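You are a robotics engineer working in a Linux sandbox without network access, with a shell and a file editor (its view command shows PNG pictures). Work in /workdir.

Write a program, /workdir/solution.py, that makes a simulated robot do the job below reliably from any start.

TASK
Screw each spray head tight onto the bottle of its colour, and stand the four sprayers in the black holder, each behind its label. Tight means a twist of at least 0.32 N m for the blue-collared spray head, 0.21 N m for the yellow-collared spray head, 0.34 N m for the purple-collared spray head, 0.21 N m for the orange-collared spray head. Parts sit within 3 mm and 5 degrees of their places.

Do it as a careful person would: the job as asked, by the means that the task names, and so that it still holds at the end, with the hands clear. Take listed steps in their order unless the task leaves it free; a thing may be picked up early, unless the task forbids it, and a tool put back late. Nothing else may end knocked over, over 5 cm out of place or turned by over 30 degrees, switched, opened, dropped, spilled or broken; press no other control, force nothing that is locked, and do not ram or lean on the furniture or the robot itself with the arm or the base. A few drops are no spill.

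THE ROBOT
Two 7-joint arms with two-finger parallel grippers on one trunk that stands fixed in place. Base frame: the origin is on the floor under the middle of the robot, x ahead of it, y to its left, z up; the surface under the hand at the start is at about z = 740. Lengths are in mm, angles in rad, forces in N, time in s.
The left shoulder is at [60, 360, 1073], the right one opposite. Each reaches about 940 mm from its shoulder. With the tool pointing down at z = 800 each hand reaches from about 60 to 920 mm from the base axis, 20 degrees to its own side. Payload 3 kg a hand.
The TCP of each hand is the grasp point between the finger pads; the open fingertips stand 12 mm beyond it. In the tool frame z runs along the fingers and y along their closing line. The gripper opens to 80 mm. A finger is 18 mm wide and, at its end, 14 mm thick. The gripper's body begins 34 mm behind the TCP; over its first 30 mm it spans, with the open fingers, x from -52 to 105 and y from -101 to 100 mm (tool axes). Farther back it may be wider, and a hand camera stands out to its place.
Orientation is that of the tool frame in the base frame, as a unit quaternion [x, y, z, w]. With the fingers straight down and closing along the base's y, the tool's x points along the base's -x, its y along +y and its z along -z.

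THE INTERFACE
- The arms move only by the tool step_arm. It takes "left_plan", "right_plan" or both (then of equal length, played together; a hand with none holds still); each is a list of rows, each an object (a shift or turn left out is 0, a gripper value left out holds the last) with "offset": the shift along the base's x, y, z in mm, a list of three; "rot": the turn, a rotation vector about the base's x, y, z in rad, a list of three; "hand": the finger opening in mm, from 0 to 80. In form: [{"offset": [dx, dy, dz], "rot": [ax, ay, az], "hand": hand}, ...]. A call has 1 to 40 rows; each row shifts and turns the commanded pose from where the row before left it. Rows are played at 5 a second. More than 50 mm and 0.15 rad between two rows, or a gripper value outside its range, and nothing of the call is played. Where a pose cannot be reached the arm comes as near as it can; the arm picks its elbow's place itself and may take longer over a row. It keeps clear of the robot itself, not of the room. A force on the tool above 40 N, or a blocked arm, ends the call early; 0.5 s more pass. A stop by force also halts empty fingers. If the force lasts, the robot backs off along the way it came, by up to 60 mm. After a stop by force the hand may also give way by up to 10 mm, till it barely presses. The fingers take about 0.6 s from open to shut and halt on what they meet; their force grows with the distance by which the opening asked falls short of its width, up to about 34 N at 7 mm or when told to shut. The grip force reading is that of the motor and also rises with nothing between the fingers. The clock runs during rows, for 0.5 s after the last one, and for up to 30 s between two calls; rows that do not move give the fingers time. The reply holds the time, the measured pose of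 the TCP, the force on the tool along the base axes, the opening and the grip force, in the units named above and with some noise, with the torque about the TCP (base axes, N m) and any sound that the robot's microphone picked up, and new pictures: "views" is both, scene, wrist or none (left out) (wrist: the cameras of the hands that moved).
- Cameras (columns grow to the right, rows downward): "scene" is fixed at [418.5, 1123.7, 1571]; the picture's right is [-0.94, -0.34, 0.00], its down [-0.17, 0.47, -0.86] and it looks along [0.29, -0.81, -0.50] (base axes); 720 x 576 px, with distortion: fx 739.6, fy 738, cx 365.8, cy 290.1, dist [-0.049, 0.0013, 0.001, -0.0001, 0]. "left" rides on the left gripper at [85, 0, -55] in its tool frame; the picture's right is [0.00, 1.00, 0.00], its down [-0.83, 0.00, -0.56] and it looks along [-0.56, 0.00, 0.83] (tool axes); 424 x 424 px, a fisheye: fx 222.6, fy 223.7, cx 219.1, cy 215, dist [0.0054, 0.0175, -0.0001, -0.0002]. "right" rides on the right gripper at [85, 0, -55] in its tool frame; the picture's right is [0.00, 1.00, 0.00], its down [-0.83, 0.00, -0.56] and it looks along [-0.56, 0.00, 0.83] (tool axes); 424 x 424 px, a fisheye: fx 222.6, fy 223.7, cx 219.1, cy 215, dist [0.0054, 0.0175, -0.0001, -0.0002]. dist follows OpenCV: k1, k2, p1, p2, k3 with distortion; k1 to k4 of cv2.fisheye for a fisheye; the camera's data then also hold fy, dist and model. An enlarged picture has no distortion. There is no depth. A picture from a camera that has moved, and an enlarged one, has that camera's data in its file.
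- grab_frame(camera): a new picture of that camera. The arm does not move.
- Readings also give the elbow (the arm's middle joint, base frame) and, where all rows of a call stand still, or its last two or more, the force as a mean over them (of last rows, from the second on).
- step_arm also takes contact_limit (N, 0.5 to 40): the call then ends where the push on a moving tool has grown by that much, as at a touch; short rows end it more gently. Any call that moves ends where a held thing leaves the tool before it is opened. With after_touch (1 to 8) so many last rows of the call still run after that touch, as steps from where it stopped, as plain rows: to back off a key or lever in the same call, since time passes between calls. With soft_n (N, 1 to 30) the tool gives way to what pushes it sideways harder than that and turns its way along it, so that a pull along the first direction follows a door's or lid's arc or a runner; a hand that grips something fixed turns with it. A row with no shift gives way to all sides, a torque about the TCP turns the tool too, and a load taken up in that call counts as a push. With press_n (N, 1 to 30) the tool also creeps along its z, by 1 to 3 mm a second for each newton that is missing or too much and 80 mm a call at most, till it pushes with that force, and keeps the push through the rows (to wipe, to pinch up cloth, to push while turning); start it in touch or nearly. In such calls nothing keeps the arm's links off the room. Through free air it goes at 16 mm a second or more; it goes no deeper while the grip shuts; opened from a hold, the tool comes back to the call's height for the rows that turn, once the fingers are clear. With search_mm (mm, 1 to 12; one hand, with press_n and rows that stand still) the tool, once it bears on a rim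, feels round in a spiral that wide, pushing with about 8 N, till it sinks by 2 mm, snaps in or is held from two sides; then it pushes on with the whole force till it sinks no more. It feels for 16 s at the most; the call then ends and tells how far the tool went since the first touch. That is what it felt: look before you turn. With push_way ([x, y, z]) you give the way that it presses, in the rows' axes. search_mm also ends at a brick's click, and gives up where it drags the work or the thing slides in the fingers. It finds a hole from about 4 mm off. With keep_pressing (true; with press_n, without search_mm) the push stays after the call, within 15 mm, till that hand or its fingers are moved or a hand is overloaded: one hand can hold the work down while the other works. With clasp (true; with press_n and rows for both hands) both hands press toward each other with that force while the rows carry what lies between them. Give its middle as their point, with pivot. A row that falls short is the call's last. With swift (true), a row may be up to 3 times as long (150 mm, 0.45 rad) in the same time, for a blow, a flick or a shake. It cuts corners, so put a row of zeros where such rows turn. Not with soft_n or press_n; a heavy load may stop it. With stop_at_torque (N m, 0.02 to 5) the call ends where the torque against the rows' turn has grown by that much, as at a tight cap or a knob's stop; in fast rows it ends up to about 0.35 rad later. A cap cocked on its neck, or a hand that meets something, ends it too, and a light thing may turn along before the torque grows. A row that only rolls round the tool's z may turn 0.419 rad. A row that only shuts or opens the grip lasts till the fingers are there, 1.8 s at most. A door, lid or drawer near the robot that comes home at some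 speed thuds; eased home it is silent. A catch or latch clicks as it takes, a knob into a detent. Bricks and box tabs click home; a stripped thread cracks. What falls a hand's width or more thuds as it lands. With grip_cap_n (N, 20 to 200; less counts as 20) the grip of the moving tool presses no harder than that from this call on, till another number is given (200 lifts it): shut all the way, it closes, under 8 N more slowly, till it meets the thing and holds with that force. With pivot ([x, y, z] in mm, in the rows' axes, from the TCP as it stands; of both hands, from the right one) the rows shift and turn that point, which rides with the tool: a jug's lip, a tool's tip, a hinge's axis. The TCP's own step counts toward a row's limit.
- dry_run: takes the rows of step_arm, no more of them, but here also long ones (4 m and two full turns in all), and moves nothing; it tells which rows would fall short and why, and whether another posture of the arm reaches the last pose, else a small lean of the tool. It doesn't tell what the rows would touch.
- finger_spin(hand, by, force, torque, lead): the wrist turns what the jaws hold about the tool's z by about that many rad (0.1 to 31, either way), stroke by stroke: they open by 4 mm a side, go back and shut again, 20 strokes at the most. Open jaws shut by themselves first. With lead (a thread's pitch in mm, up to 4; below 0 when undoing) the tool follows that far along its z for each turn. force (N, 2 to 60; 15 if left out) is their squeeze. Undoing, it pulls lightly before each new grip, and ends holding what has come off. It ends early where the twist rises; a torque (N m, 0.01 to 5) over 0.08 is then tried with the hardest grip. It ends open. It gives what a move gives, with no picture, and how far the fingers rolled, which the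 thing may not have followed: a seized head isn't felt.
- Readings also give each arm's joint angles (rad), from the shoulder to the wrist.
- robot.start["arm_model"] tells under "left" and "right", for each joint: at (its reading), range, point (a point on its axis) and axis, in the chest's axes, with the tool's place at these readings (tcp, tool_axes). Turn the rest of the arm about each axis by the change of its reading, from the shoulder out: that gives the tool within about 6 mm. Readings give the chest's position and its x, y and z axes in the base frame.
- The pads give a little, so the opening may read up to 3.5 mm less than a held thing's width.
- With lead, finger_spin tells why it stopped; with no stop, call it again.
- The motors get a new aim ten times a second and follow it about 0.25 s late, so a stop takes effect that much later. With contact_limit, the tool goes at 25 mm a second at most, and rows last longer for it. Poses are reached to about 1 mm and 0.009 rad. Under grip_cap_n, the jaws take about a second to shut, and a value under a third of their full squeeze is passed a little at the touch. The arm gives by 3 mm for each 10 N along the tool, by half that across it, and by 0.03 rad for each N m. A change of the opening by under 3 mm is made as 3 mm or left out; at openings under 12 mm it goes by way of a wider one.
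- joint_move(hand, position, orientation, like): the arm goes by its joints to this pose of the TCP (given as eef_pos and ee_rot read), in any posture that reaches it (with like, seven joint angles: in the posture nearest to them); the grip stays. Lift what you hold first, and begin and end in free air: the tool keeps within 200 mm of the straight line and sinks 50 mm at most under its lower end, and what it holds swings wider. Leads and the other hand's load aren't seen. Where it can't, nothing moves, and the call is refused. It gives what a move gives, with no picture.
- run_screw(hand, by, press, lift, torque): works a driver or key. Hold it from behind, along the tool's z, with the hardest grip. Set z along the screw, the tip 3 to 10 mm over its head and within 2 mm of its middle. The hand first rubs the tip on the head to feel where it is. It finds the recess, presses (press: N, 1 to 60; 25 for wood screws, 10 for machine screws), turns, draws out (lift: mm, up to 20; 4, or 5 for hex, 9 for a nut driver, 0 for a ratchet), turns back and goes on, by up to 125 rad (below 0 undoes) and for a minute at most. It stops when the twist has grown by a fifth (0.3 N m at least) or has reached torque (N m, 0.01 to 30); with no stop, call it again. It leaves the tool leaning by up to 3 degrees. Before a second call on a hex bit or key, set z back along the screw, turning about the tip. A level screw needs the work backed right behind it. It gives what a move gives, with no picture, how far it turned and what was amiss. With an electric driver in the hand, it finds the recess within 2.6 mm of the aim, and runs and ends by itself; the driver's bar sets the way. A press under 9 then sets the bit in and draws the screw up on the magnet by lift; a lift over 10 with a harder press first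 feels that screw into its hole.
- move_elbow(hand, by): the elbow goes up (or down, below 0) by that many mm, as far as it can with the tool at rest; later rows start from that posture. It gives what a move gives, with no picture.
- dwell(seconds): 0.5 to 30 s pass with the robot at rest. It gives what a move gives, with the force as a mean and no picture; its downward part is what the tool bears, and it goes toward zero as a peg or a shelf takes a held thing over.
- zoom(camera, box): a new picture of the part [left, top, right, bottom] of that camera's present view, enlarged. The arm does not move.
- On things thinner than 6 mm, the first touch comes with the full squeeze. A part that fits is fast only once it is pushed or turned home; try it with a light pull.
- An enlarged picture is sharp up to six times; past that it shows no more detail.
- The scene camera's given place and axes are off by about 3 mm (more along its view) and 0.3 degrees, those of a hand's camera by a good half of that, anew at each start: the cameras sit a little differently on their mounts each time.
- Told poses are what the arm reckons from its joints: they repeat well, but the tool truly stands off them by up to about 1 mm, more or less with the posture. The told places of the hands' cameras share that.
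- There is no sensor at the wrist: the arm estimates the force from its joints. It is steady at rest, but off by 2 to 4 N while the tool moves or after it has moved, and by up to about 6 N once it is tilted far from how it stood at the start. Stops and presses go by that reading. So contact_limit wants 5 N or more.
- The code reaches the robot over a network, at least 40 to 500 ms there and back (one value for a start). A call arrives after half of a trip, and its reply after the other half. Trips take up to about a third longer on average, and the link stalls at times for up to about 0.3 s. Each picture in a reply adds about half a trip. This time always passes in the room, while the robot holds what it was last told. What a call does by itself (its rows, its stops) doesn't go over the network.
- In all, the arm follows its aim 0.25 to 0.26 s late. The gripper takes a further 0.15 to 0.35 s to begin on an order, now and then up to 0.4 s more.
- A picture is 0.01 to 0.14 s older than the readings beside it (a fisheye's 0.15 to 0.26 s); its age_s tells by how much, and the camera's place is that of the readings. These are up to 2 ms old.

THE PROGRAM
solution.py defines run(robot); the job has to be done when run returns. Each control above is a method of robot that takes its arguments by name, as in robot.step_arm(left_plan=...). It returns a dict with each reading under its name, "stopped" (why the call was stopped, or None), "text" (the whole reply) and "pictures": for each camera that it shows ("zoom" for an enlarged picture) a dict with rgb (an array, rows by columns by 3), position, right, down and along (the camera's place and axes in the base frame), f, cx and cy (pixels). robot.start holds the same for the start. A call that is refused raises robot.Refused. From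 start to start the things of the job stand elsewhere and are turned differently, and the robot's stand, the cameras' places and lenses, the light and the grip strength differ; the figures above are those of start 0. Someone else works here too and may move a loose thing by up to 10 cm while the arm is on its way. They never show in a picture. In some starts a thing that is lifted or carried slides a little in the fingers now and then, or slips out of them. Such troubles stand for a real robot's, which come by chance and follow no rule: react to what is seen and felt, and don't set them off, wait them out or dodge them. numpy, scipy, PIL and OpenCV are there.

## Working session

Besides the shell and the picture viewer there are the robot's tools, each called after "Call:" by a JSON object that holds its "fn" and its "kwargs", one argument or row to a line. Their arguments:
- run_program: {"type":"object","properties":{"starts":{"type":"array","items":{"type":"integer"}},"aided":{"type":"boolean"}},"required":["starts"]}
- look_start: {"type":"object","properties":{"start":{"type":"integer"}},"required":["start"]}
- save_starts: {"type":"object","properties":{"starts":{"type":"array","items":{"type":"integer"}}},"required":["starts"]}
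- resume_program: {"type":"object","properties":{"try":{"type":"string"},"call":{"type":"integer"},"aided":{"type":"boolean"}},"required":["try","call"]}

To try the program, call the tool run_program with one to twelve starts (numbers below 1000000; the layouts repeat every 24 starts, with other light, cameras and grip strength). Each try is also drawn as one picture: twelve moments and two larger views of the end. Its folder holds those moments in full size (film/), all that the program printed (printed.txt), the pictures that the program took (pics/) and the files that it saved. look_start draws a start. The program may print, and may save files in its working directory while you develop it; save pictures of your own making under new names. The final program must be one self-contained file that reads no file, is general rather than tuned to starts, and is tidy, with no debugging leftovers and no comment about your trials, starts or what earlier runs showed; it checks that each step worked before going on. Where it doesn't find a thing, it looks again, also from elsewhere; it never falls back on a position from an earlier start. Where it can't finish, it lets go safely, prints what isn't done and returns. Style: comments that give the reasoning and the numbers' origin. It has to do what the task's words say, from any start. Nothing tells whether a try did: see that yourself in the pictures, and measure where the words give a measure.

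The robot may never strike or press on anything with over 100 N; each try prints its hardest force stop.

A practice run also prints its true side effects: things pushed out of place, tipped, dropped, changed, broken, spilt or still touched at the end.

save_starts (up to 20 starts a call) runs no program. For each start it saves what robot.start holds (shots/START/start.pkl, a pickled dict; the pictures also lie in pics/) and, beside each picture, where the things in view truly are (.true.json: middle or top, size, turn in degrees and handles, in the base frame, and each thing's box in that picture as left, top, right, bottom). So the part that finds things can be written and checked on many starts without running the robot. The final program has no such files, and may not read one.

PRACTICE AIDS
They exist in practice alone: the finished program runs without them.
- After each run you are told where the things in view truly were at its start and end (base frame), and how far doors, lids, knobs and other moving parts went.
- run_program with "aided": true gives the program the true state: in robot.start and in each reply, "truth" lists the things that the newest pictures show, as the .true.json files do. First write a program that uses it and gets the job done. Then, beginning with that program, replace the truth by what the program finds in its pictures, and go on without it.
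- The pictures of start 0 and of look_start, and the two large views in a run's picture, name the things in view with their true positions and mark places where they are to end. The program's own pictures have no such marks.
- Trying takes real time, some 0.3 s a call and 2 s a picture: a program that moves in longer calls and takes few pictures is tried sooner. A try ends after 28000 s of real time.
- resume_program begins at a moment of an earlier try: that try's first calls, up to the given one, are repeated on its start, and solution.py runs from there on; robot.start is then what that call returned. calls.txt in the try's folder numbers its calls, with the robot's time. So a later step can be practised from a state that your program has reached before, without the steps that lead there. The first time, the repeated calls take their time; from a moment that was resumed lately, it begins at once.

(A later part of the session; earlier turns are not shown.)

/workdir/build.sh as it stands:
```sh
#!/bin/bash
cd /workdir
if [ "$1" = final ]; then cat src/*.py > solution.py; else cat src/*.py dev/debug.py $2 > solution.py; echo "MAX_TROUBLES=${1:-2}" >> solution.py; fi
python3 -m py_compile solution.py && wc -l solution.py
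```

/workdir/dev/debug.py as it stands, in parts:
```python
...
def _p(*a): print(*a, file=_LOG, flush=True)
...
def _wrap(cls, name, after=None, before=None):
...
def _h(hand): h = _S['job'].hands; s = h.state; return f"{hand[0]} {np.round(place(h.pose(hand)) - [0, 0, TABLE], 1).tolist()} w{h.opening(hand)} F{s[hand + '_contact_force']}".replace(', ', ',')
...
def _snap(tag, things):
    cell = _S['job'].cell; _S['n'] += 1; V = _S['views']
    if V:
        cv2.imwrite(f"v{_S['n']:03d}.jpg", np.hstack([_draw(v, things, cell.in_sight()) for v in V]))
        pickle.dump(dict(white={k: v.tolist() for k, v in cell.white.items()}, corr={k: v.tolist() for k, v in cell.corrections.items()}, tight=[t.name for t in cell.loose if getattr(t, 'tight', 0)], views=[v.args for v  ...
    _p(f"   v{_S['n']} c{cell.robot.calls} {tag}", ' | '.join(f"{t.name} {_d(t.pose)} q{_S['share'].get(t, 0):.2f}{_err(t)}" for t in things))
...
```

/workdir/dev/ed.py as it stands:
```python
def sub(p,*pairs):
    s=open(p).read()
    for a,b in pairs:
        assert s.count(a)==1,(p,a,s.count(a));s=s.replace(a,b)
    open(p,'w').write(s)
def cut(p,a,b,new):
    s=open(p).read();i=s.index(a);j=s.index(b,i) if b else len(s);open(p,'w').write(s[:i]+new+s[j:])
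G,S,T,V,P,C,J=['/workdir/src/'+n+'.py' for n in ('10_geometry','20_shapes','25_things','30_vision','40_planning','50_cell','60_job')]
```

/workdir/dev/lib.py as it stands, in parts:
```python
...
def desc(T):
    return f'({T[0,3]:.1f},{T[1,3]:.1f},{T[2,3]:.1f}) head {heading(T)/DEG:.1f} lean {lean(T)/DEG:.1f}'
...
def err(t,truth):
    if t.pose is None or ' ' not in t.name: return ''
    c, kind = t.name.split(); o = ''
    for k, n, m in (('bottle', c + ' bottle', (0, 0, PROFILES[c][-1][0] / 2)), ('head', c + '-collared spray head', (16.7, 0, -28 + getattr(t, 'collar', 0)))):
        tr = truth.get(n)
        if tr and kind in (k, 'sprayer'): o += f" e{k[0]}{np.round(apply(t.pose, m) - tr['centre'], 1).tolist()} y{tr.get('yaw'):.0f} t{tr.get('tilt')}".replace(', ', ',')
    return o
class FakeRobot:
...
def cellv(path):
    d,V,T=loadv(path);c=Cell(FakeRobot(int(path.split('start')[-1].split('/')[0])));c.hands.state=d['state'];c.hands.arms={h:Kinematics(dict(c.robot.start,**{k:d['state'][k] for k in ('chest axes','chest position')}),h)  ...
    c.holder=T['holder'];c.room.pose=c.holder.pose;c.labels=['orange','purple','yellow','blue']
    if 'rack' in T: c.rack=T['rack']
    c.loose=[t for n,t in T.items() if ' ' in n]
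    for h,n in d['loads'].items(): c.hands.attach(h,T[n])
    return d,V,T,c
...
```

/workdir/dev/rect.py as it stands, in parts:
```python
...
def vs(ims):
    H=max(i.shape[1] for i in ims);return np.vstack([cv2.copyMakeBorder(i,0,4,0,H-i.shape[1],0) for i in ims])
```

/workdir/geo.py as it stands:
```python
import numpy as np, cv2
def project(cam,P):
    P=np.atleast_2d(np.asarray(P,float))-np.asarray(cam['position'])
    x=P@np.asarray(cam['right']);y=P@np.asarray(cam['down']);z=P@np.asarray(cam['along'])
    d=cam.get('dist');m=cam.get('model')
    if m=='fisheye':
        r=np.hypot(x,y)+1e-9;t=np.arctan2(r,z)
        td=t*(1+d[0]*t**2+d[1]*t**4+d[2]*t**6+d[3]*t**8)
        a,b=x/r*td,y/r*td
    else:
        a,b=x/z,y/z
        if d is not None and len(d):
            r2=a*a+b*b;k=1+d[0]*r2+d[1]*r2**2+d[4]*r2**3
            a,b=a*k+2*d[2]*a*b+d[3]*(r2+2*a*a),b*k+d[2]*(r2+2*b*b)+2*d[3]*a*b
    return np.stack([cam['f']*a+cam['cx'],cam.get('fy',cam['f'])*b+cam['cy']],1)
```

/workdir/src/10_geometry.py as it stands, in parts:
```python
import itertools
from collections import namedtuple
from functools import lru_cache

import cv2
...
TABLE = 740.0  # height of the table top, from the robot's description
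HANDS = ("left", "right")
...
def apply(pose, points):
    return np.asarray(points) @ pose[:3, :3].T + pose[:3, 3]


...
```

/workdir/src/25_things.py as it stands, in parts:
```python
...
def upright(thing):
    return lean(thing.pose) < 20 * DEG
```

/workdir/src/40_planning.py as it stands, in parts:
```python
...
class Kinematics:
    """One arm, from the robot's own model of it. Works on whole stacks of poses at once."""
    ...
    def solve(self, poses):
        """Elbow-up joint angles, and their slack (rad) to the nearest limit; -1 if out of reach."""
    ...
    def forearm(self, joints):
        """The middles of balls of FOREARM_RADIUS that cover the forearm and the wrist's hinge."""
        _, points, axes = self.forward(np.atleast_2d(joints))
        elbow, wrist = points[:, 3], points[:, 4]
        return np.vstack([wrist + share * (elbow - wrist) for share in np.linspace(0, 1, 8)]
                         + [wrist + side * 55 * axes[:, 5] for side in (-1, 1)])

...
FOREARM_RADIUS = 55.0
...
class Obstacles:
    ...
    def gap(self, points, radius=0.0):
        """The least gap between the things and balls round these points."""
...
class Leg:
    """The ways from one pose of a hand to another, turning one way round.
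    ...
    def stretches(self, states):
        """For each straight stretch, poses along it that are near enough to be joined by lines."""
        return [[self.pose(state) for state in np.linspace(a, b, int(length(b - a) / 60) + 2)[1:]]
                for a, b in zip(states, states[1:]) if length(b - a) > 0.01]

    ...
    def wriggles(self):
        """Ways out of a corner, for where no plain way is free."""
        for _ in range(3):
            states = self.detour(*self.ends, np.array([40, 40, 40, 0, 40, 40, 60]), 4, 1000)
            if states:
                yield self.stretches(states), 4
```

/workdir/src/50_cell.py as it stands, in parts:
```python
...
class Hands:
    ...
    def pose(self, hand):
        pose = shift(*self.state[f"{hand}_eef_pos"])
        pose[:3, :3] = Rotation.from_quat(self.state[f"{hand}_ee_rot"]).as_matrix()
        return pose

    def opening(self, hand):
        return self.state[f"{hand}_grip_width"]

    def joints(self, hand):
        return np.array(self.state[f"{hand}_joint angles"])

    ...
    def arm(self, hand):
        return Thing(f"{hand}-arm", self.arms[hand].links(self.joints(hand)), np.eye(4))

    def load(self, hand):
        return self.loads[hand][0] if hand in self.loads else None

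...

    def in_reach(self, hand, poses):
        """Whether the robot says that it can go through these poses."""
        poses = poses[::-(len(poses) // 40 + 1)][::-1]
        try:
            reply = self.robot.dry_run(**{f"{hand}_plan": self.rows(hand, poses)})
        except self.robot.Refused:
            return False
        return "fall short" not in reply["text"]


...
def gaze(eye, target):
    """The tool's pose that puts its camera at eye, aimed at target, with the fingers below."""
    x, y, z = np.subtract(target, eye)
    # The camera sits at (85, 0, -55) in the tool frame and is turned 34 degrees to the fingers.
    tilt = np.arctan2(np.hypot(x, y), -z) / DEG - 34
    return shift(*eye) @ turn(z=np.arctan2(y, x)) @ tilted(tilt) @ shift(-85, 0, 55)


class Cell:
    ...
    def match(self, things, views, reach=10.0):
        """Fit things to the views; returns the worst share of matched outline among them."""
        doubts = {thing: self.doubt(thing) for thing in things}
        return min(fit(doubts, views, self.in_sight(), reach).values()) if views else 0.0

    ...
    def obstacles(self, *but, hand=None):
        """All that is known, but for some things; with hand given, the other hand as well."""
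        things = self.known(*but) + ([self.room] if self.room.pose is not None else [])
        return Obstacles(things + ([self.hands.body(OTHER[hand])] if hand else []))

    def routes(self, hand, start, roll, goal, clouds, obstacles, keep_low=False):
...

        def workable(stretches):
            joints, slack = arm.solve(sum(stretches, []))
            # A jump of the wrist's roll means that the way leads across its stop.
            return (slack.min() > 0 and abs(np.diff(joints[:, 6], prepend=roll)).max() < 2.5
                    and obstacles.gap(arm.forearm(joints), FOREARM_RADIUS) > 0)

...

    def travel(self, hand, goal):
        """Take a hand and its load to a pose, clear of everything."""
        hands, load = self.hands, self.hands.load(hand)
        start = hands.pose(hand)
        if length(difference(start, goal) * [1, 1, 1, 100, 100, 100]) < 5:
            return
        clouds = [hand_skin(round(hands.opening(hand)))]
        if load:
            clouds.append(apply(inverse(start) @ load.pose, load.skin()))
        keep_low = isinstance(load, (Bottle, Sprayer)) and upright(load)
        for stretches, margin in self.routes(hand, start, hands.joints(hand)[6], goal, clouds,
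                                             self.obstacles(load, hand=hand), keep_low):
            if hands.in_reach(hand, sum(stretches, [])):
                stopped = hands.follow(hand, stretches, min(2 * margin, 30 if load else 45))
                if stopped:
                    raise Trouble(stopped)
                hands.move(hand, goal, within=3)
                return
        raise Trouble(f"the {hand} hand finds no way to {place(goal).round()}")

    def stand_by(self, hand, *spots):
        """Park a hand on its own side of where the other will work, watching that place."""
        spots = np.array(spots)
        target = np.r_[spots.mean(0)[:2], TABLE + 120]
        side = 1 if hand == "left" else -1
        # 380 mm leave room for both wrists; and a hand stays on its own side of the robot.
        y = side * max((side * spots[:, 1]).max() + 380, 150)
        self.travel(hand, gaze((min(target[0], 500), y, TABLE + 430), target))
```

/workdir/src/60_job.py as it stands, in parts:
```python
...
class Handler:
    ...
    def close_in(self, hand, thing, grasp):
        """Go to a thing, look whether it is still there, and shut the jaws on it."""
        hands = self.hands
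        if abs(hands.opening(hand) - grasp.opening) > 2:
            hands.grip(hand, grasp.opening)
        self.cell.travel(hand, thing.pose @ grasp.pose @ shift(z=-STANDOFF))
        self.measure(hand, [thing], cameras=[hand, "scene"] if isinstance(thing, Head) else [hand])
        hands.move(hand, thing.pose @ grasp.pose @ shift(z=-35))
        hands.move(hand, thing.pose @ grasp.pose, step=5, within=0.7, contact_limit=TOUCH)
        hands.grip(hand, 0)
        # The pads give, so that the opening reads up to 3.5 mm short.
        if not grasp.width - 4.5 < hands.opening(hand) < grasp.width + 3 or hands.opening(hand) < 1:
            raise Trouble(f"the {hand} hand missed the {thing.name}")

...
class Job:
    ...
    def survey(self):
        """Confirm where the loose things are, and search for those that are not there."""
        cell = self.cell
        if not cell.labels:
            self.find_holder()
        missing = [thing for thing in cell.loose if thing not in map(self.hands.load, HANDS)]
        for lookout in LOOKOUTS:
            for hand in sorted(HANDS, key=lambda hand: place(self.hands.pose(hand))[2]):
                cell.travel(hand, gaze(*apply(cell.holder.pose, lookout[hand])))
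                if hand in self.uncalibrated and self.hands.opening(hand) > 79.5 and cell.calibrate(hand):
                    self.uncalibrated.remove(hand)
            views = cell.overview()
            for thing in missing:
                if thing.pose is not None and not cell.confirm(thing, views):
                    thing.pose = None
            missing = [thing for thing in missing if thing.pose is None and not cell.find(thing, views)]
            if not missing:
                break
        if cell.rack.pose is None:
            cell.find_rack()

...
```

```bash
cd /workdir && grep -B14 "c275\] TROUBLE" runs/023_start2/trace.txt | cut -c1-260; sed -n 268,276p runs/023_start2/calls.txt; grep -B8 "c552\] TROUBLE" runs/023_start2/trace.txt | cut -c1-260; python3 - <<'E'
exec(open('/workdir/dev/lib.py').read())
k=Kinematics(FakeRobot(0).start,'left');print(k.low,k.high)
E
```

```text
   grip orange sprayer r [495.7,-279.0,186.7] w14.3 F[-0.9,-0.1,1.8] tilt 0 [0.3, -0.1, -0.1, 2.6, -0.0, 0.6, -2.9]
   press 38 r [499.5,-278.0,184.2] w14.3 F[3.4,-1.5,20.6]  eb[0.5,2.2,-2.2] y-145 t0 eh[1.2,2.7,1.1] y83 t0
   v31 c241 r orange sprayer (500.2,-281.7,-0.0) a-97 l0.0 q0.96 eb[0.2,-0.7,0.2] y-145 t0 eh[0.3,-0.3,0.4] y83 t0
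   grip orange sprayer r [500.4,-281.2,183.6] w14.3 F[-0.6,0.5,0.7] tilt 0 [0.4, -0.1, -0.2, 2.6, -0.0, 0.6, -1.3]
   press 26 r [502.4,-281.7,182.6] w14.3 F[-2.0,-0.6,20.6]  eb[1.7,1.9,-0.8] y120 t0 eh[1.2,0.4,0.5] y-97 t0
   v32 c253 r orange sprayer (502.3,-283.4,0.0) a84 l0.0 q0.97 eb[0.3,-1.4,0.3] y120 t0 eh[0.2,-1.8,0.5] y-97 t0
   grip orange sprayer r [502.2,-282.9,182.5] w14.3 F[0.2,-0.5,3.2] tilt 0 [0.5, -0.0, -0.3, 2.6, -0.0, 0.6, -1.3]
   press 19 r [504.6,-283.8,182.7] w14.3 F[-0.1,-3.1,18.6]  eb[-0.7,1.0,0.5] y-3 t0 eh[-0.9,1.4,0.8] y140 t0
   v33 c264 r orange sprayer (506.0,-285.3,-0.0) a-40 l0.0 q0.95 eb[1.0,-0.3,0.2] y-3 t0 eh[0.7,0.0,0.5] y140 t0
   grip orange sprayer r [506.1,-284.7,182.7] w14.3 F[0.4,-0.6,1.7] tilt 0 [0.7, -0.0, -0.6, 2.5, -0.0, 0.6, -2.2]
      | left hand out of reach, approached as far as the arm can: row 14 (row 14: joint 1, 2 at its end (1 is at the shoulder); short by 4.0 mm and 0.0 rad)
      | left hand out of reach, approached as far as the arm can: row 1 (row 1: joint 1, 2 at its end (1 is at the shoulder); short by 19.0 mm and 0.035 rad)
      | left hand out of reach, approached as far as the arm can: row 1 (row 1: joint 1, 2 at its end (1 is at the shoulder); short by 18.0 mm and 0.035 rad)
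      | left hand out of reach, approached as far as the arm can: row 1 (row 1: joint 1, 2 at its end (1 is at the shoulder); short by 18.0 mm and 0.035 rad)
[535s c275] TROUBLE the left hand does not get to its place < make screw close_in travel move
268 517.1 s step_arm
269 519.1 s step_arm
270 519.8 s dry_run
271 528.6 s step_arm
272 532.2 s step_arm
273 533.3 s step_arm
274 534.3 s step_arm
275 535.4 s step_arm
276 537.3 s step_arm
[1085s c536] stand_for_work orange sprayer
[1085s c536] screw orange sprayer
   v58 c542 r orange sprayer (521.6,-287.8,-0.0) a-29 l0.0 q0.96 eb[1.6,0.2,0.2] y9 t0 eh[1.2,0.1,0.5] y151 t0
   grip orange sprayer r [521.1,-287.7,182.3] w14.3 F[-0.3,-1.5,1.8] tilt 0 [2.1, -0.0, -1.9, 2.5, -0.0, 0.6, -2.5]
      | left hand out of reach, approached as far as the arm can: row 13 (row 13: joint 1, 2 at its end (1 is at the shoulder); short by 4.0 mm and 0.0 rad)
      | left hand out of reach, approached as far as the arm can: row 1 (row 1: joint 1, 2 at its end (1 is at the shoulder); short by 13.0 mm and 0.017 rad)
      | left hand out of reach, approached as far as the arm can: row 1 (row 1: joint 1, 2 at its end (1 is at the shoulder); short by 13.0 mm and 0.017 rad)
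      | left hand out of reach, approached as far as the arm can: row 1 (row 1: joint 1, 2 at its end (1 is at the shoulder); short by 13.0 mm and 0.017 rad)
[1127s c552] TROUBLE the left hand does not get to its place < make screw close_in travel move
[-2.86 -1.73 -2.86  0.55 -2.86 -0.58 -3.65] [2.86 1.73 2.86 3.04 2.86 3.12 2.08]
```

```bash
cd /workdir && python3 - <<'E'
exec(open('/workdir/dev/lib.py').read())
for n in list(range(8,58,3)):
    d,V,T,c=cellv(f'runs/023_start2/v{n:03d}.pkl')
    print(n,*[(c.hands.joints(h).round(1).tolist(),c.hands.arms[h].solve(c.hands.pose(h))[0][0,[0,1,2,6]].round(1).tolist()) for h in HANDS])
E
```

```text
8 ([0.7, 0.0, -0.0, 1.9, 0.0, 1.3, 0.2], [0.4, 0.0, 0.2, 0.2]) ([-0.1, -0.3, -0.1, 2.2, -0.0, 1.3, 0.0], [-0.1, -0.3, -0.0, 0.0])
11 ([0.8, -0.4, -0.4, 2.3, 0.3, 1.0, -1.3], [0.2, -0.4, 0.2, -1.4]) ([0.1, -0.1, -0.5, 2.4, 0.3, 0.9, -2.1], [-0.4, -0.0, 0.0, -2.2])
14 ([0.8, -0.4, -0.3, 2.4, 0.2, 1.1, -1.1], [0.1, -0.4, 0.3, -1.3]) ([0.6, -0.2, -0.1, 2.6, -0.0, 0.8, -2.7], [0.5, -0.2, 0.0, -2.7])
17 ([0.8, -0.4, -0.3, 2.4, 0.2, 1.1, -1.1], [0.1, -0.4, 0.3, -1.3]) ([0.9, -0.2, -0.5, 2.5, -0.1, 0.8, -1.4], [0.5, -0.2, 0.0, -1.5])
20 ([1.6, 0.7, -0.9, 1.7, 0.5, 0.8, 0.6], [0.5, 0.6, 0.4, 1.2]) ([0.8, -0.5, -0.9, 2.2, -0.1, 1.3, -1.5], [-0.3, -0.3, 0.0, -1.8])
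23 ([1.3, 0.9, -0.8, 1.3, 0.5, 1.0, 0.5], [0.5, 0.7, 0.3, 1.0]) ([0.8, -0.5, -0.9, 2.2, -0.1, 1.3, -1.5], [-0.3, -0.3, 0.0, -1.8])
26 ([1.3, -1.1, -1.0, 2.4, -0.5, 1.4, -1.0], [0.1, -0.5, -0.2, -1.7]) ([0.4, 0.0, -0.4, 2.4, 0.3, 1.0, 0.6], [0.1, 0.0, 0.0, 0.6])
29 ([1.9, -0.6, -1.2, 2.1, -0.3, 1.0, -0.7], [0.2, -0.2, 0.3, -1.2]) ([0.3, 0.0, -0.1, 2.4, 0.1, 1.0, -3.0], [0.2, 0.0, 0.0, -3.0])
32 ([1.9, -0.6, -1.2, 2.1, -0.3, 1.0, -0.7], [0.2, -0.2, 0.3, -1.2]) ([0.5, -0.2, -0.3, 2.5, -0.1, 0.8, -1.2], [0.2, -0.2, 0.0, -1.3])
35 ([2.5, 0.4, -2.1, 2.1, 0.7, 1.2, -1.4], [0.3, -0.2, 0.3, -1.2]) ([0.9, -0.2, -0.7, 2.5, -0.2, 0.8, -1.2], [0.2, -0.2, 0.0, -1.3])
38 ([2.5, 0.4, -2.1, 2.1, 0.7, 1.2, -1.4], [0.3, -0.2, 0.3, -1.2]) ([1.2, -0.3, -1.1, 2.5, -0.4, 0.8, -2.2], [0.2, -0.1, 0.0, -2.5])
41 ([1.4, 0.7, -0.6, 1.7, 0.5, 0.9, -3.1], [0.6, 0.6, 0.3, -2.6]) ([1.0, -0.8, -1.1, 2.2, -0.2, 1.3, -1.4], [-0.4, -0.3, 0.0, -1.9])
44 ([1.2, -0.4, -0.7, 2.2, -0.0, 1.0, -1.0], [0.2, -0.3, 0.2, -1.3]) ([1.2, -0.3, -0.7, 2.3, -0.2, 1.1, 0.6], [0.4, -0.2, 0.0, 0.4])
47 ([1.2, -0.4, -0.7, 2.2, -0.0, 1.0, -1.0], [0.2, -0.3, 0.2, -1.3]) ([2.5, 0.2, -2.0, 2.4, 0.2, 0.8, -1.3], [0.4, -0.1, 0.0, -1.1])
50 ([1.7, 0.8, -1.1, 1.6, 0.8, 1.2, -0.8], [0.5, 0.5, 0.4, -0.3]) ([2.1, 0.3, -2.5, 2.2, 0.6, 1.4, -2.0], [-0.3, -0.3, 0.0, -1.8])
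53 ([1.3, 1.1, -1.2, 1.4, 1.0, 1.3, 0.2], [0.4, 0.7, 0.2, 0.7]) ([2.1, 0.3, -2.5, 2.2, 0.6, 1.4, -2.0], [-0.3, -0.3, 0.0, -1.8])
56 ([2.4, 0.4, -2.1, 2.1, 0.8, 1.2, -1.4], [0.3, -0.2, 0.3, -1.2]) ([2.2, 0.2, -2.1, 2.4, 0.3, 0.8, -2.7], [0.2, -0.1, 0.0, -2.5])
```

```bash
cd /workdir && python3 - <<'E'
exec(open('dev/ed.py').read())
cut(C,"        def workable(stretches):","    def travel(",'''        def postures(stretches):
            """With the wrist's roll counted on from where it is, even past its stops."""
            joints, slack = arm.solve(sum(stretches, [start]))
            joints[:, 6] = np.unwrap([roll, *joints[:, 6]])[1:]
            overrun = np.maximum(arm.low[6] - joints[:, 6], joints[:, 6] - arm.high[6])
            return joints, slack > -1, overrun

        def workable(stretches):
            joints, reached, overrun = postures(stretches)
            return (reached.all() and overrun.max() <= max(overrun[0], 0) + 0.1
                    and obstacles.gap(arm.forearm(joints), FOREARM_RADIUS) > 0)

        legs = [Leg(start, goal, long_way, clouds, obstacles) for long_way in (False, True)]
        legs = [leg for leg in legs if postures(leg.stretches(leg.ends))[2][-1] < 0.2]
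        ways = itertools.chain(*[leg.ways(keep_low) for leg in legs], *[leg.wriggles() for leg in legs[:1]])
        return (way for way in ways if workable(way[0]))

''')
sub(C,('''    def stand_by(self, hand, *spots):''','''    def watch(self, hand, eye, target):
        """Take a hand's camera to eye, high over the things, and aim it at target."""
        self.travel(hand, gaze(eye, target))
        self.hands.unwind(hand)

    def stand_by(self, hand, *spots):'''),
('''self.travel(hand, gaze((min(target[0], 500), y, TABLE + 430), target))''','''self.watch(hand, (min(target[0], 500), y, TABLE + 430), target)'''),
('''    def in_reach(self, hand, poses):''','''    def unwind(self, hand):
        """Rows slowly wind an arm's first and third joints against each other; undo that in free air."""
        (joints,), (slack,) = self.arms[hand].solve(self.pose(hand))
        change = abs(joints - self.joints(hand))
        if slack > 0.1 and change[0] > 0.4 and change[6] < 2 and not self.load(hand):
            with suppress(self.robot.Refused):  # then it is done at the next chance
                self.state = self.robot.joint_move(hand=hand, position=self.state[f"{hand}_eef_pos"],
                                                   orientation=self.state[f"{hand}_ee_rot"],
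                                                   like=joints.tolist())

    def in_reach(self, hand, poses):'''))
sub(G,('from collections import namedtuple\n','from collections import namedtuple\nfrom contextlib import suppress\n'))
sub(J,('''                cell.travel(hand, gaze(*apply(cell.holder.pose, lookout[hand])))''','''                cell.watch(hand, *apply(cell.holder.pose, lookout[hand]))'''),
('''        # The pads give, so that the opening reads up to 3.5 mm short.
        if not grasp.width - 4.5 < hands.opening(hand) < grasp.width + 3 or hands.opening(hand) < 1:''',
'''        # The pads give, so that the opening reads up to 3.5 mm short, and a bottle's side slopes.
        if not max(1, 0.85 * grasp.width - 3.5) < hands.opening(hand) < 1.05 * grasp.width + 2.5:'''))
E
cat >> dev/debug.py <<'E'
_wrap(Hands, 'unwind', lambda s, r, h: abs(s.joints(h) - _S['j']).max() > 0.01 and _p('   unwind', _h(h), _S['j'].round(1).tolist(), s.joints(h).round(1).tolist()), lambda s, h: _S.update(j=s.joints(h)))
E
python3 - <<'E'
exec(open('/workdir/dev/lib.py').read())
for r,n in (('023_start1',9),('023_start2',8),('023_start10',8),('023_start12',8)):
    d,V,T,c=cellv(f'runs/{r}/v{n+1:03d}.pkl')
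    h=[t for t in c.loose if isinstance(t,Head) and not upright(t)]
    print(r,'rack',desc(c.rack.pose),[(t.name,desc(t.pose),err(t,d['truth'])) for t in h])
E
```

```text
023_start1 rack (659.3,-552.1,740.0) head 0.4 lean 0.0 [('blue head', '(746.8,-494.9,757.1) head 113.8 lean 95.4', ' eh[-1.5,-1.2,-1.9] y-65 t96')]
023_start2 rack (611.9,-502.7,740.0) head 0.0 lean 0.0 [('purple head', '(600.5,-433.8,759.6) head -89.3 lean 100.7', ' eh[-0.8,0.8,0.5] y91 t101')]
023_start10 rack (711.5,-302.4,740.0) head -0.0 lean 0.0 [('yellow head', '(595.1,-238.4,760.3) head 106.1 lean 100.5', ' eh[0.8,-0.5,0.9] y-73 t101')]
023_start12 rack (611.6,-603.7,740.0) head 0.0 lean 0.0 [('blue head', '(737.4,-547.2,756.6) head -34.6 lean 100.7', ' eh[3.7,-0.4,-2.6] y146 t101')]
```

```bash
cd /workdir && grep -H "find True .* head .* l[0-9][0-9]" runs/023*/trace.txt | cut -c1-170; rm -f pics/m.jpg; python3 - <<'E'
import re,glob,cv2,sys
sys.path.insert(0,'dev')
from rect import hs,vs
ims=[]
for f in sorted(glob.glob('runs/023*/trace.txt')):
    for l in open(f):
        m=re.match(r'   v(\d+) c\d+ find True .* head .* l(\d+)',l)
        if m and int(m[2])>60: ims.append(cv2.imread(f.replace('trace.txt',f'v{int(m[1]):03d}.jpg')))
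cv2.imwrite('pics/m.jpg',vs(ims))
E
```

```text
runs/023_start1/trace.txt:   v9 c45 find True blue head (746.8,-494.9,17.1) a114 l95.4 q0.06 eh[-1.5,-1.2,-1.9] y-65 t96
runs/023_start10/trace.txt:   v6 c23 find True yellow head (595.1,-238.4,20.3) a106 l100.5 q0.06 eh[0.8,-0.5,0.9] y-73 t101
runs/023_start12/trace.txt:   v5 c20 find True blue head (737.4,-547.2,16.6) a-35 l100.7 q0.00 eh[3.7,-0.4,-2.6] y146 t101
runs/023_start2/trace.txt:   v7 c26 find True purple head (600.5,-433.8,19.6) a-89 l100.7 q0.94 eh[-0.8,0.8,0.5] y91 t101
runs/023_start6/trace.txt:   v61 c499 find True purple head (571.7,-503.2,134.0) a72 l27.4 q0.97 eh[-0.4,0.3,-0.5] y-108 t28
```

View /workdir/pics/m.jpg

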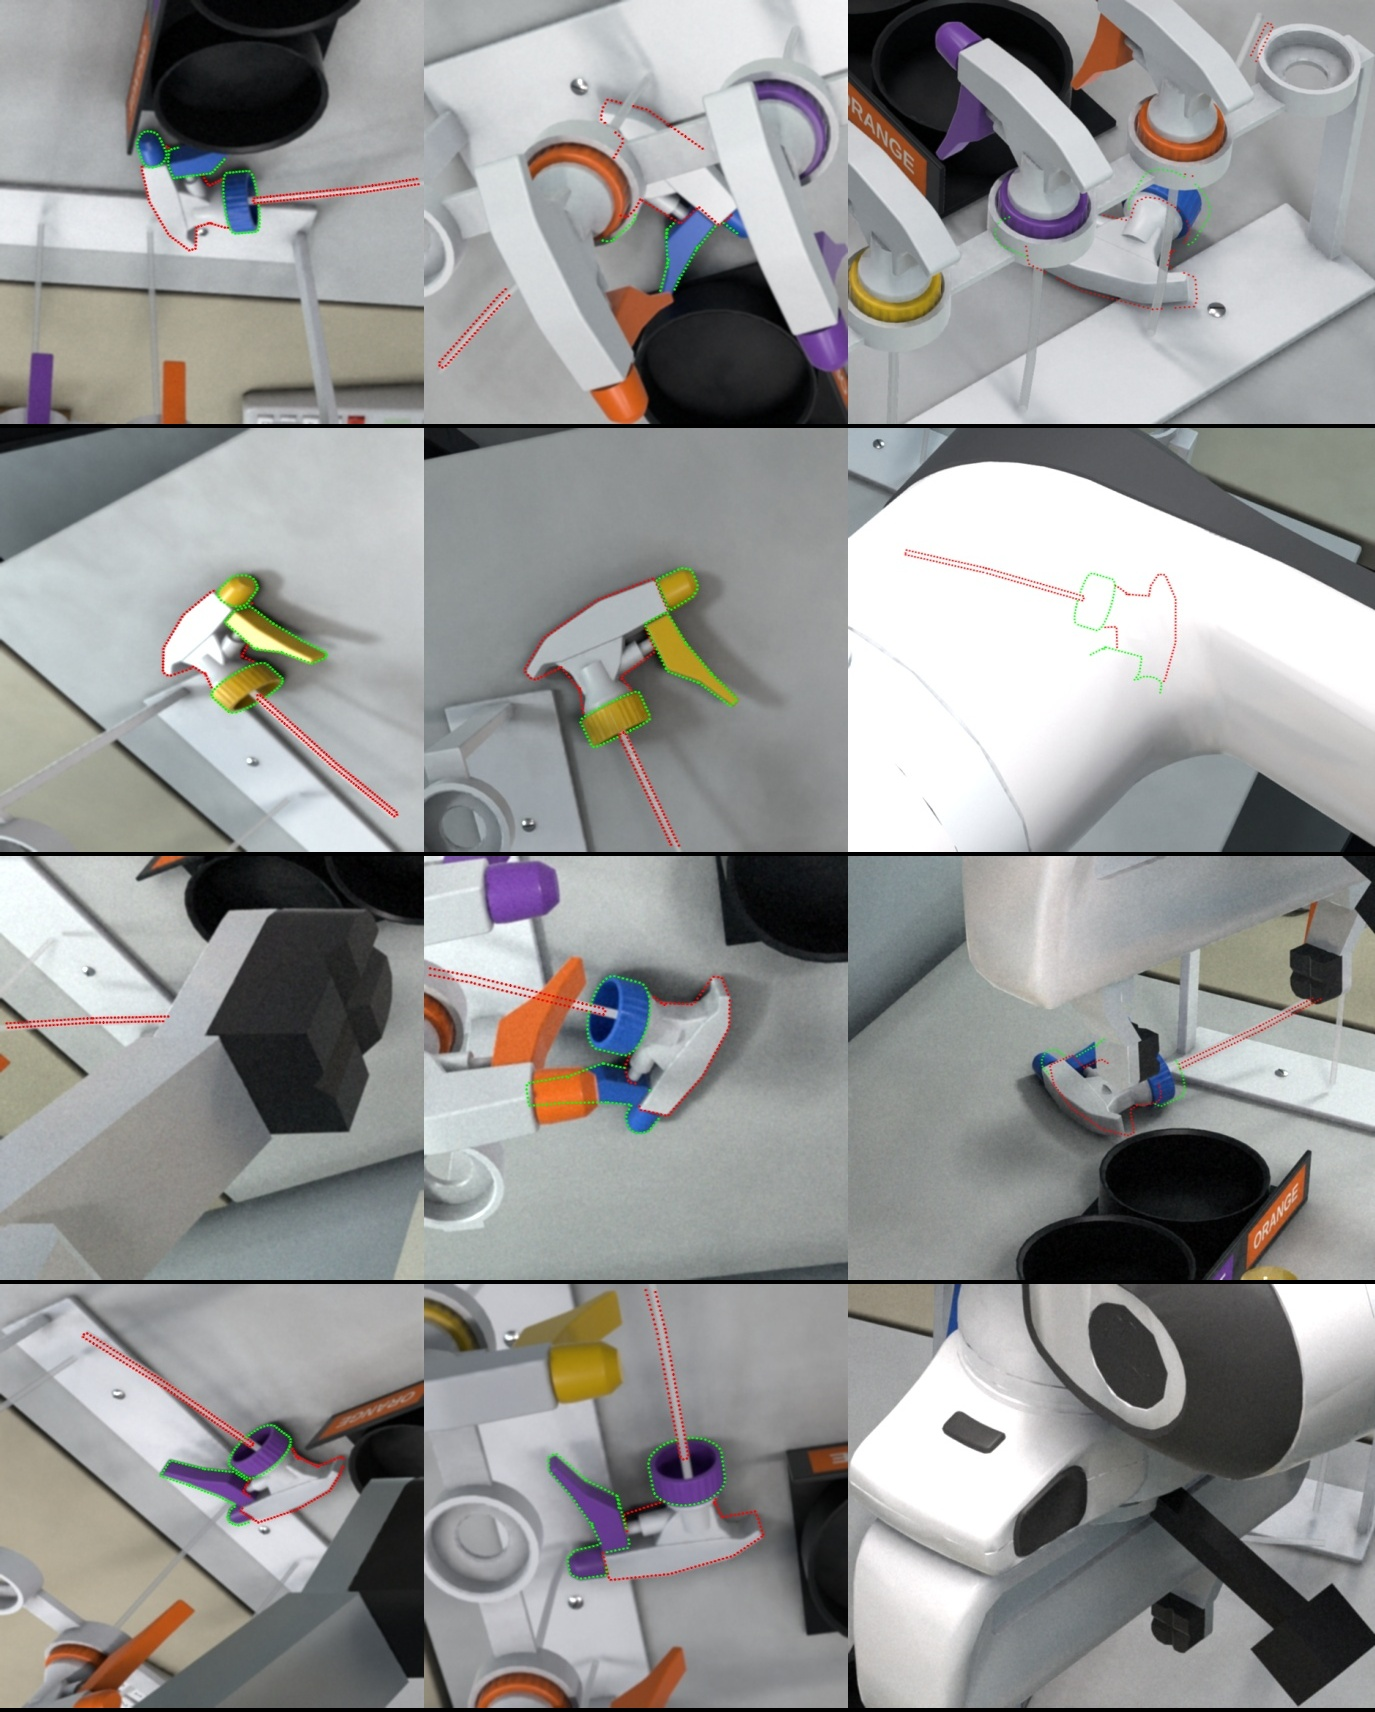

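```bash
cd /workdir && cat > /tmp/sv.py <<'E'

def _main(job):
    job.survey(); _snap('end', [t for t in job.cell.loose if isinstance(t, Head)])
E
./build.sh 3 /tmp/sv.py
```

```text
1927 solution.py
```

Call:
{"fn": "run_program", "kwargs": {
  "starts": [8,11,21],
  "aided": true
}}

```text
start 8: the program ran to its end; ended at 24 s after 32 calls; force stops 0; side effects: none; picture: runs/024_start8/film.png
truly, at the start (base frame, mm): blue bottle middle [715.0, 387.0, 809.0], turned -83.0 degrees; yellow bottle middle [611.0, 142.0, 811.0], turned 51.0 degrees; purple bottle middle [919.0, 300.0, 809.0], turned -45.0 degrees; orange bottle middle [582.0, 324.0, 811.0], turned 146.0 degrees; blue-collared spray head middle [853.0, -166.0, 766.0], turned -142.0 degrees; yellow-collared spray head middle [603.0, -185.0, 839.0], turned -90.0 degrees; purple-collared spray head middle [673.0, -185.0, 839.0], turned -90.0 degrees; orange-collared spray head middle [743.0, -185.0, 839.0], turned -90.0 degrees; purple trigger middle [673.0, -157.0, 885.0], turned to -0.0 degrees (shut 0.0, open 20.0); yellow trigger middle [603.0, -157.0, 885.0], turned to -0.0 degrees (shut 0.0, open 20.0); orange trigger middle [743.0, -157.0, 885.0], turned to -0.0 degrees (shut 0.0, open 20.0); blue trigger middle [848.0, -112.0, 760.0], turned to -0.0 degrees (shut 0.0, open 20.0)
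truly, at the end (base frame, mm): blue bottle middle [715.0, 387.0, 809.0], turned -83.0 degrees; yellow bottle middle [611.0, 142.0, 811.0], turned 51.0 degrees; purple bottle middle [919.0, 300.0, 809.0], turned -45.0 degrees; orange bottle middle [582.0, 324.0, 811.0], turned 146.0 degrees; blue-collared spray head middle [853.0, -166.0, 766.0], turned -142.0 degrees; yellow-collared spray head middle [603.0, -185.0, 839.0], turned -90.0 degrees; purple-collared spray head middle [673.0, -185.0, 839.0], turned -90.0 degrees; orange-collared spray head middle [743.0, -185.0, 839.0], turned -90.0 degrees; yellow trigger middle [603.0, -157.0, 885.0], turned to -0.0 degrees (shut 0.0, open 20.0); purple trigger middle [673.0, -157.0, 885.0], turned to -0.0 degrees (shut 0.0, open 20.0); orange trigger middle [743.0, -157.0, 885.0], turned to -0.0 degrees (shut 0.0, open 20.0); blue trigger middle [848.0, -112.0, 760.0], turned to -0.0 degrees (shut 0.0, open 20.0)
truly, parts that move: purple trigger turns from 0 (shut) to 20 (open) degrees: -0 at the start, -0 to -0 on the way, -0 at the end; yellow trigger turns from 0 (shut) to 20 (open) degrees: -0 at the start, -0 to -0 on the way, -0 at the end; orange trigger turns from 0 (shut) to 20 (open) degrees: -0 at the start, -0 to -0 on the way, -0 at the end; blue trigger turns from 0 (shut) to 20 (open) degrees: -0 at the start, -0 to -0 on the way, -0 at the end

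start 11: the program ran to its end; ended at 23 s after 32 calls; force stops 0; side effects: none; picture: runs/024_start11/film.png
truly, at the start (base frame, mm): blue bottle middle [708.0, 310.0, 809.0], turned -88.0 degrees; yellow bottle middle [592.0, 108.0, 811.0], turned 147.0 degrees; purple bottle middle [864.0, 323.0, 809.0], turned -93.0 degrees; orange bottle middle [580.0, 239.0, 811.0], turned -148.0 degrees; blue-collared spray head middle [813.0, -285.0, 839.0], turned -90.0 degrees; yellow-collared spray head middle [594.0, -229.0, 761.0], turned 61.0 degrees; purple-collared spray head middle [673.0, -285.0, 839.0], turned -90.0 degrees; orange-collared spray head middle [743.0, -285.0, 839.0], turned -90.0 degrees; purple trigger middle [673.0, -257.0, 885.0], turned to -0.0 degrees (shut 0.0, open 20.0); orange trigger middle [743.0, -257.0, 885.0], turned to -0.0 degrees (shut 0.0, open 20.0); blue trigger middle [813.0, -257.0, 885.0], turned to -0.0 degrees (shut 0.0, open 20.0); yellow trigger middle [620.0, -276.0, 756.0], turned to -0.0 degrees (shut 0.0, open 20.0); folded teal t-shirt middle [568.0, 628.0, 788.0], turned -90.0 degrees; folded teal t-shirt middle [567.0, 623.0, 769.0], turned -89.0 degrees
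truly, at the end (base frame, mm): blue bottle middle [708.0, 310.0, 809.0], turned -88.0 degrees; yellow bottle middle [592.0, 108.0, 811.0], turned 147.0 degrees; purple bottle middle [864.0, 323.0, 809.0], turned -93.0 degrees; orange bottle middle [580.0, 239.0, 811.0], turned -148.0 degrees; blue-collared spray head middle [813.0, -285.0, 839.0], turned -90.0 degrees; yellow-collared spray head middle [594.0, -229.0, 761.0], turned 61.0 degrees; purple-collared spray head middle [673.0, -285.0, 839.0], turned -90.0 degrees; orange-collared spray head middle [743.0, -285.0, 839.0], turned -90.0 degrees; purple trigger middle [673.0, -257.0, 885.0], turned to -0.0 degrees (shut 0.0, open 20.0); orange trigger middle [743.0, -257.0, 885.0], turned to -0.0 degrees (shut 0.0, open 20.0); blue trigger middle [813.0, -257.0, 885.0], turned to -0.0 degrees (shut 0.0, open 20.0); yellow trigger middle [620.0, -276.0, 756.0], turned to -0.0 degrees (shut 0.0, open 20.0)
truly, parts that move: purple trigger turns from 0 (shut) to 20 (open) degrees: -0 at the start, -0 to -0 on the way, -0 at the end; orange trigger turns from 0 (shut) to 20 (open) degrees: -0 at the start, -0 to -0 on the way, -0 at the end; blue trigger turns from 0 (shut) to 20 (open) degrees: -0 at the start, -0 to -0 on the way, -0 at the end; yellow trigger turns from 0 (shut) to 20 (open) degrees: -0 at the start, -0 to -0 on the way, -0 at the end

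start 21: the program ran to its end; ended at 32 s after 32 calls; force stops 0; side effects: none; picture: runs/024_start21/film.png
truly, at the start (base frame, mm): blue bottle middle [706.0, 297.0, 809.0], turned -87.0 degrees; yellow bottle middle [548.0, 164.0, 811.0], turned -119.0 degrees; purple bottle middle [904.0, 252.0, 809.0], turned -89.0 degrees; orange bottle middle [543.0, 298.0, 811.0], turned -64.0 degrees; blue-collared spray head middle [813.0, -285.0, 839.0], turned -90.0 degrees; yellow-collared spray head middle [571.0, -266.0, 771.0], turned 17.0 degrees; purple-collared spray head middle [673.0, -285.0, 839.0], turned -90.0 degrees; orange-collared spray head middle [743.0, -285.0, 839.0], turned -90.0 degrees; purple trigger middle [673.0, -257.0, 885.0], turned to -0.0 degrees (shut 0.0, open 20.0); orange trigger middle [743.0, -257.0, 885.0], turned to -0.0 degrees (shut 0.0, open 20.0); blue trigger middle [813.0, -257.0, 885.0], turned to -0.0 degrees (shut 0.0, open 20.0); yellow trigger middle [558.0, -317.0, 757.0], turned to -0.0 degrees (shut 0.0, open 20.0)
truly, at the end (base frame, mm): blue bottle middle [706.0, 297.0, 809.0], turned -87.0 degrees; yellow bottle middle [548.0, 164.0, 811.0], turned -119.0 degrees; purple bottle middle [904.0, 252.0, 809.0], turned -89.0 degrees; orange bottle middle [543.0, 298.0, 811.0], turned -64.0 degrees; blue-collared spray head middle [813.0, -285.0, 839.0], turned -90.0 degrees; yellow-collared spray head middle [571.0, -266.0, 771.0], turned 17.0 degrees; purple-collared spray head middle [673.0, -285.0, 839.0], turned -90.0 degrees; orange-collared spray head middle [743.0, -285.0, 839.0], turned -90.0 degrees; purple trigger middle [673.0, -257.0, 885.0], turned to -0.0 degrees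 (shut 0.0, open 20.0); orange trigger middle [743.0, -257.0, 885.0], turned to -0.0 degrees (shut 0.0, open 20.0); blue trigger middle [813.0, -257.0, 885.0], turned to -0.0 degrees (shut 0.0, open 20.0); yellow trigger middle [558.0, -317.0, 757.0], turned to -0.0 degrees (shut 0.0, open 20.0)
truly, parts that move: purple trigger turns from 0 (shut) to 20 (open) degrees: -0 at the start, -0 to -0 on the way, -0 at the end; orange trigger turns from 0 (shut) to 20 (open) degrees: -0 at the start, -0 to -0 on the way, -0 at the end; blue trigger turns from 0 (shut) to 20 (open) degrees: -0 at the start, -0 to -0 on the way, -0 at the end; yellow trigger turns from 0 (shut) to 20 (open) degrees: -0 at the start, -0 to -0 on the way, -0 at the end
```

```bash
cd /workdir && grep -hE "find .* head|rack|unwind" runs/024*/trace.txt | cut -c1-150; rm -f pics/m.jpg; python3 - <<'E'
import re,glob,cv2,sys
sys.path.insert(0,'dev')
from rect import hs,vs
ims=[]
for f in sorted(glob.glob('runs/024*/trace.txt')):
    for l in open(f):
        m=re.match(r'   v(\d+) c\d+ find True .* head .* l(\d+)',l)
        if m and int(m[2])>60: ims.append(cv2.imread(f.replace('trace.txt',f'v{int(m[1]):03d}.jpg')))
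cv2.imwrite('pics/m.jpg',vs(ims))
E
```

```text
   v5 c20 find True blue head (820.1,-303.9,126.9) a92 l2.7 q0.14 eh[6.9,-3.5,-0.8] y-90 t0
   v6 c23 find True yellow head (628.2,-228.0,18.1) a-120 l95.3 q0.96 eh[1.7,0.3,-0.5] y61 t95
   v7 c26 find True purple head (675.4,-303.5,127.5) a91 l1.6 q0.14 eh[2.4,-2.5,0.1] y-90 t0
   v8 c29 find True orange head (745.8,-303.0,127.5) a91 l1.1 q0.32 eh[2.7,-1.8,0.2] y-90 t0
   rack (712.1,-303.3,0.0) a-0 l0.0 holder (766.7,13.3,-0.1) a0 l0.0 ['orange', 'purple', 'yellow', 'blue']
   v5 c20 find True blue head (821.9,-302.6,127.2) a96 l0.9 q0.00 eh[7.3,-1.3,-0.1] y-90 t0
   v6 c23 find True yellow head (596.4,-287.5,25.5) a-163 l104.7 q0.96 eh[1.2,-0.5,0.5] y17 t105
   v7 c26 find True purple head (675.7,-302.3,127.6) a92 l0.2 q0.21 eh[2.1,-0.7,0.5] y-90 t0
   v8 c29 find True orange head (747.0,-302.3,127.6) a94 l0.5 q0.22 eh[3.1,-0.8,0.6] y-90 t0
   rack (713.2,-302.3,0.0) a-0 l0.0 holder (766.7,10.3,-0.2) a0 l0.0 ['orange', 'purple', 'yellow', 'blue']
   v5 c20 find True blue head (823.3,-153.2,19.3) a38 l100.2 q0.94 eh[-0.0,0.9,-0.2] y-142 t101
   v6 c23 find True yellow head (603.9,-202.8,127.7) a90 l0.0 q0.21 eh[0.9,-1.1,0.7] y-90 t0
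   v7 c26 find True purple head (675.8,-202.5,127.7) a92 l0.3 q0.21 eh[2.3,-0.8,0.8] y-90 t0
   v8 c29 find True orange head (744.3,-202.1,127.5) a90 l0.3 q0.15 eh[1.1,-0.2,0.6] y-90 t0
   rack (709.7,-202.3,0.0) a0 l0.0 holder (766.3,110.2,-0.1) a0 l0.0 ['orange', 'purple', 'yellow', 'blue']
```

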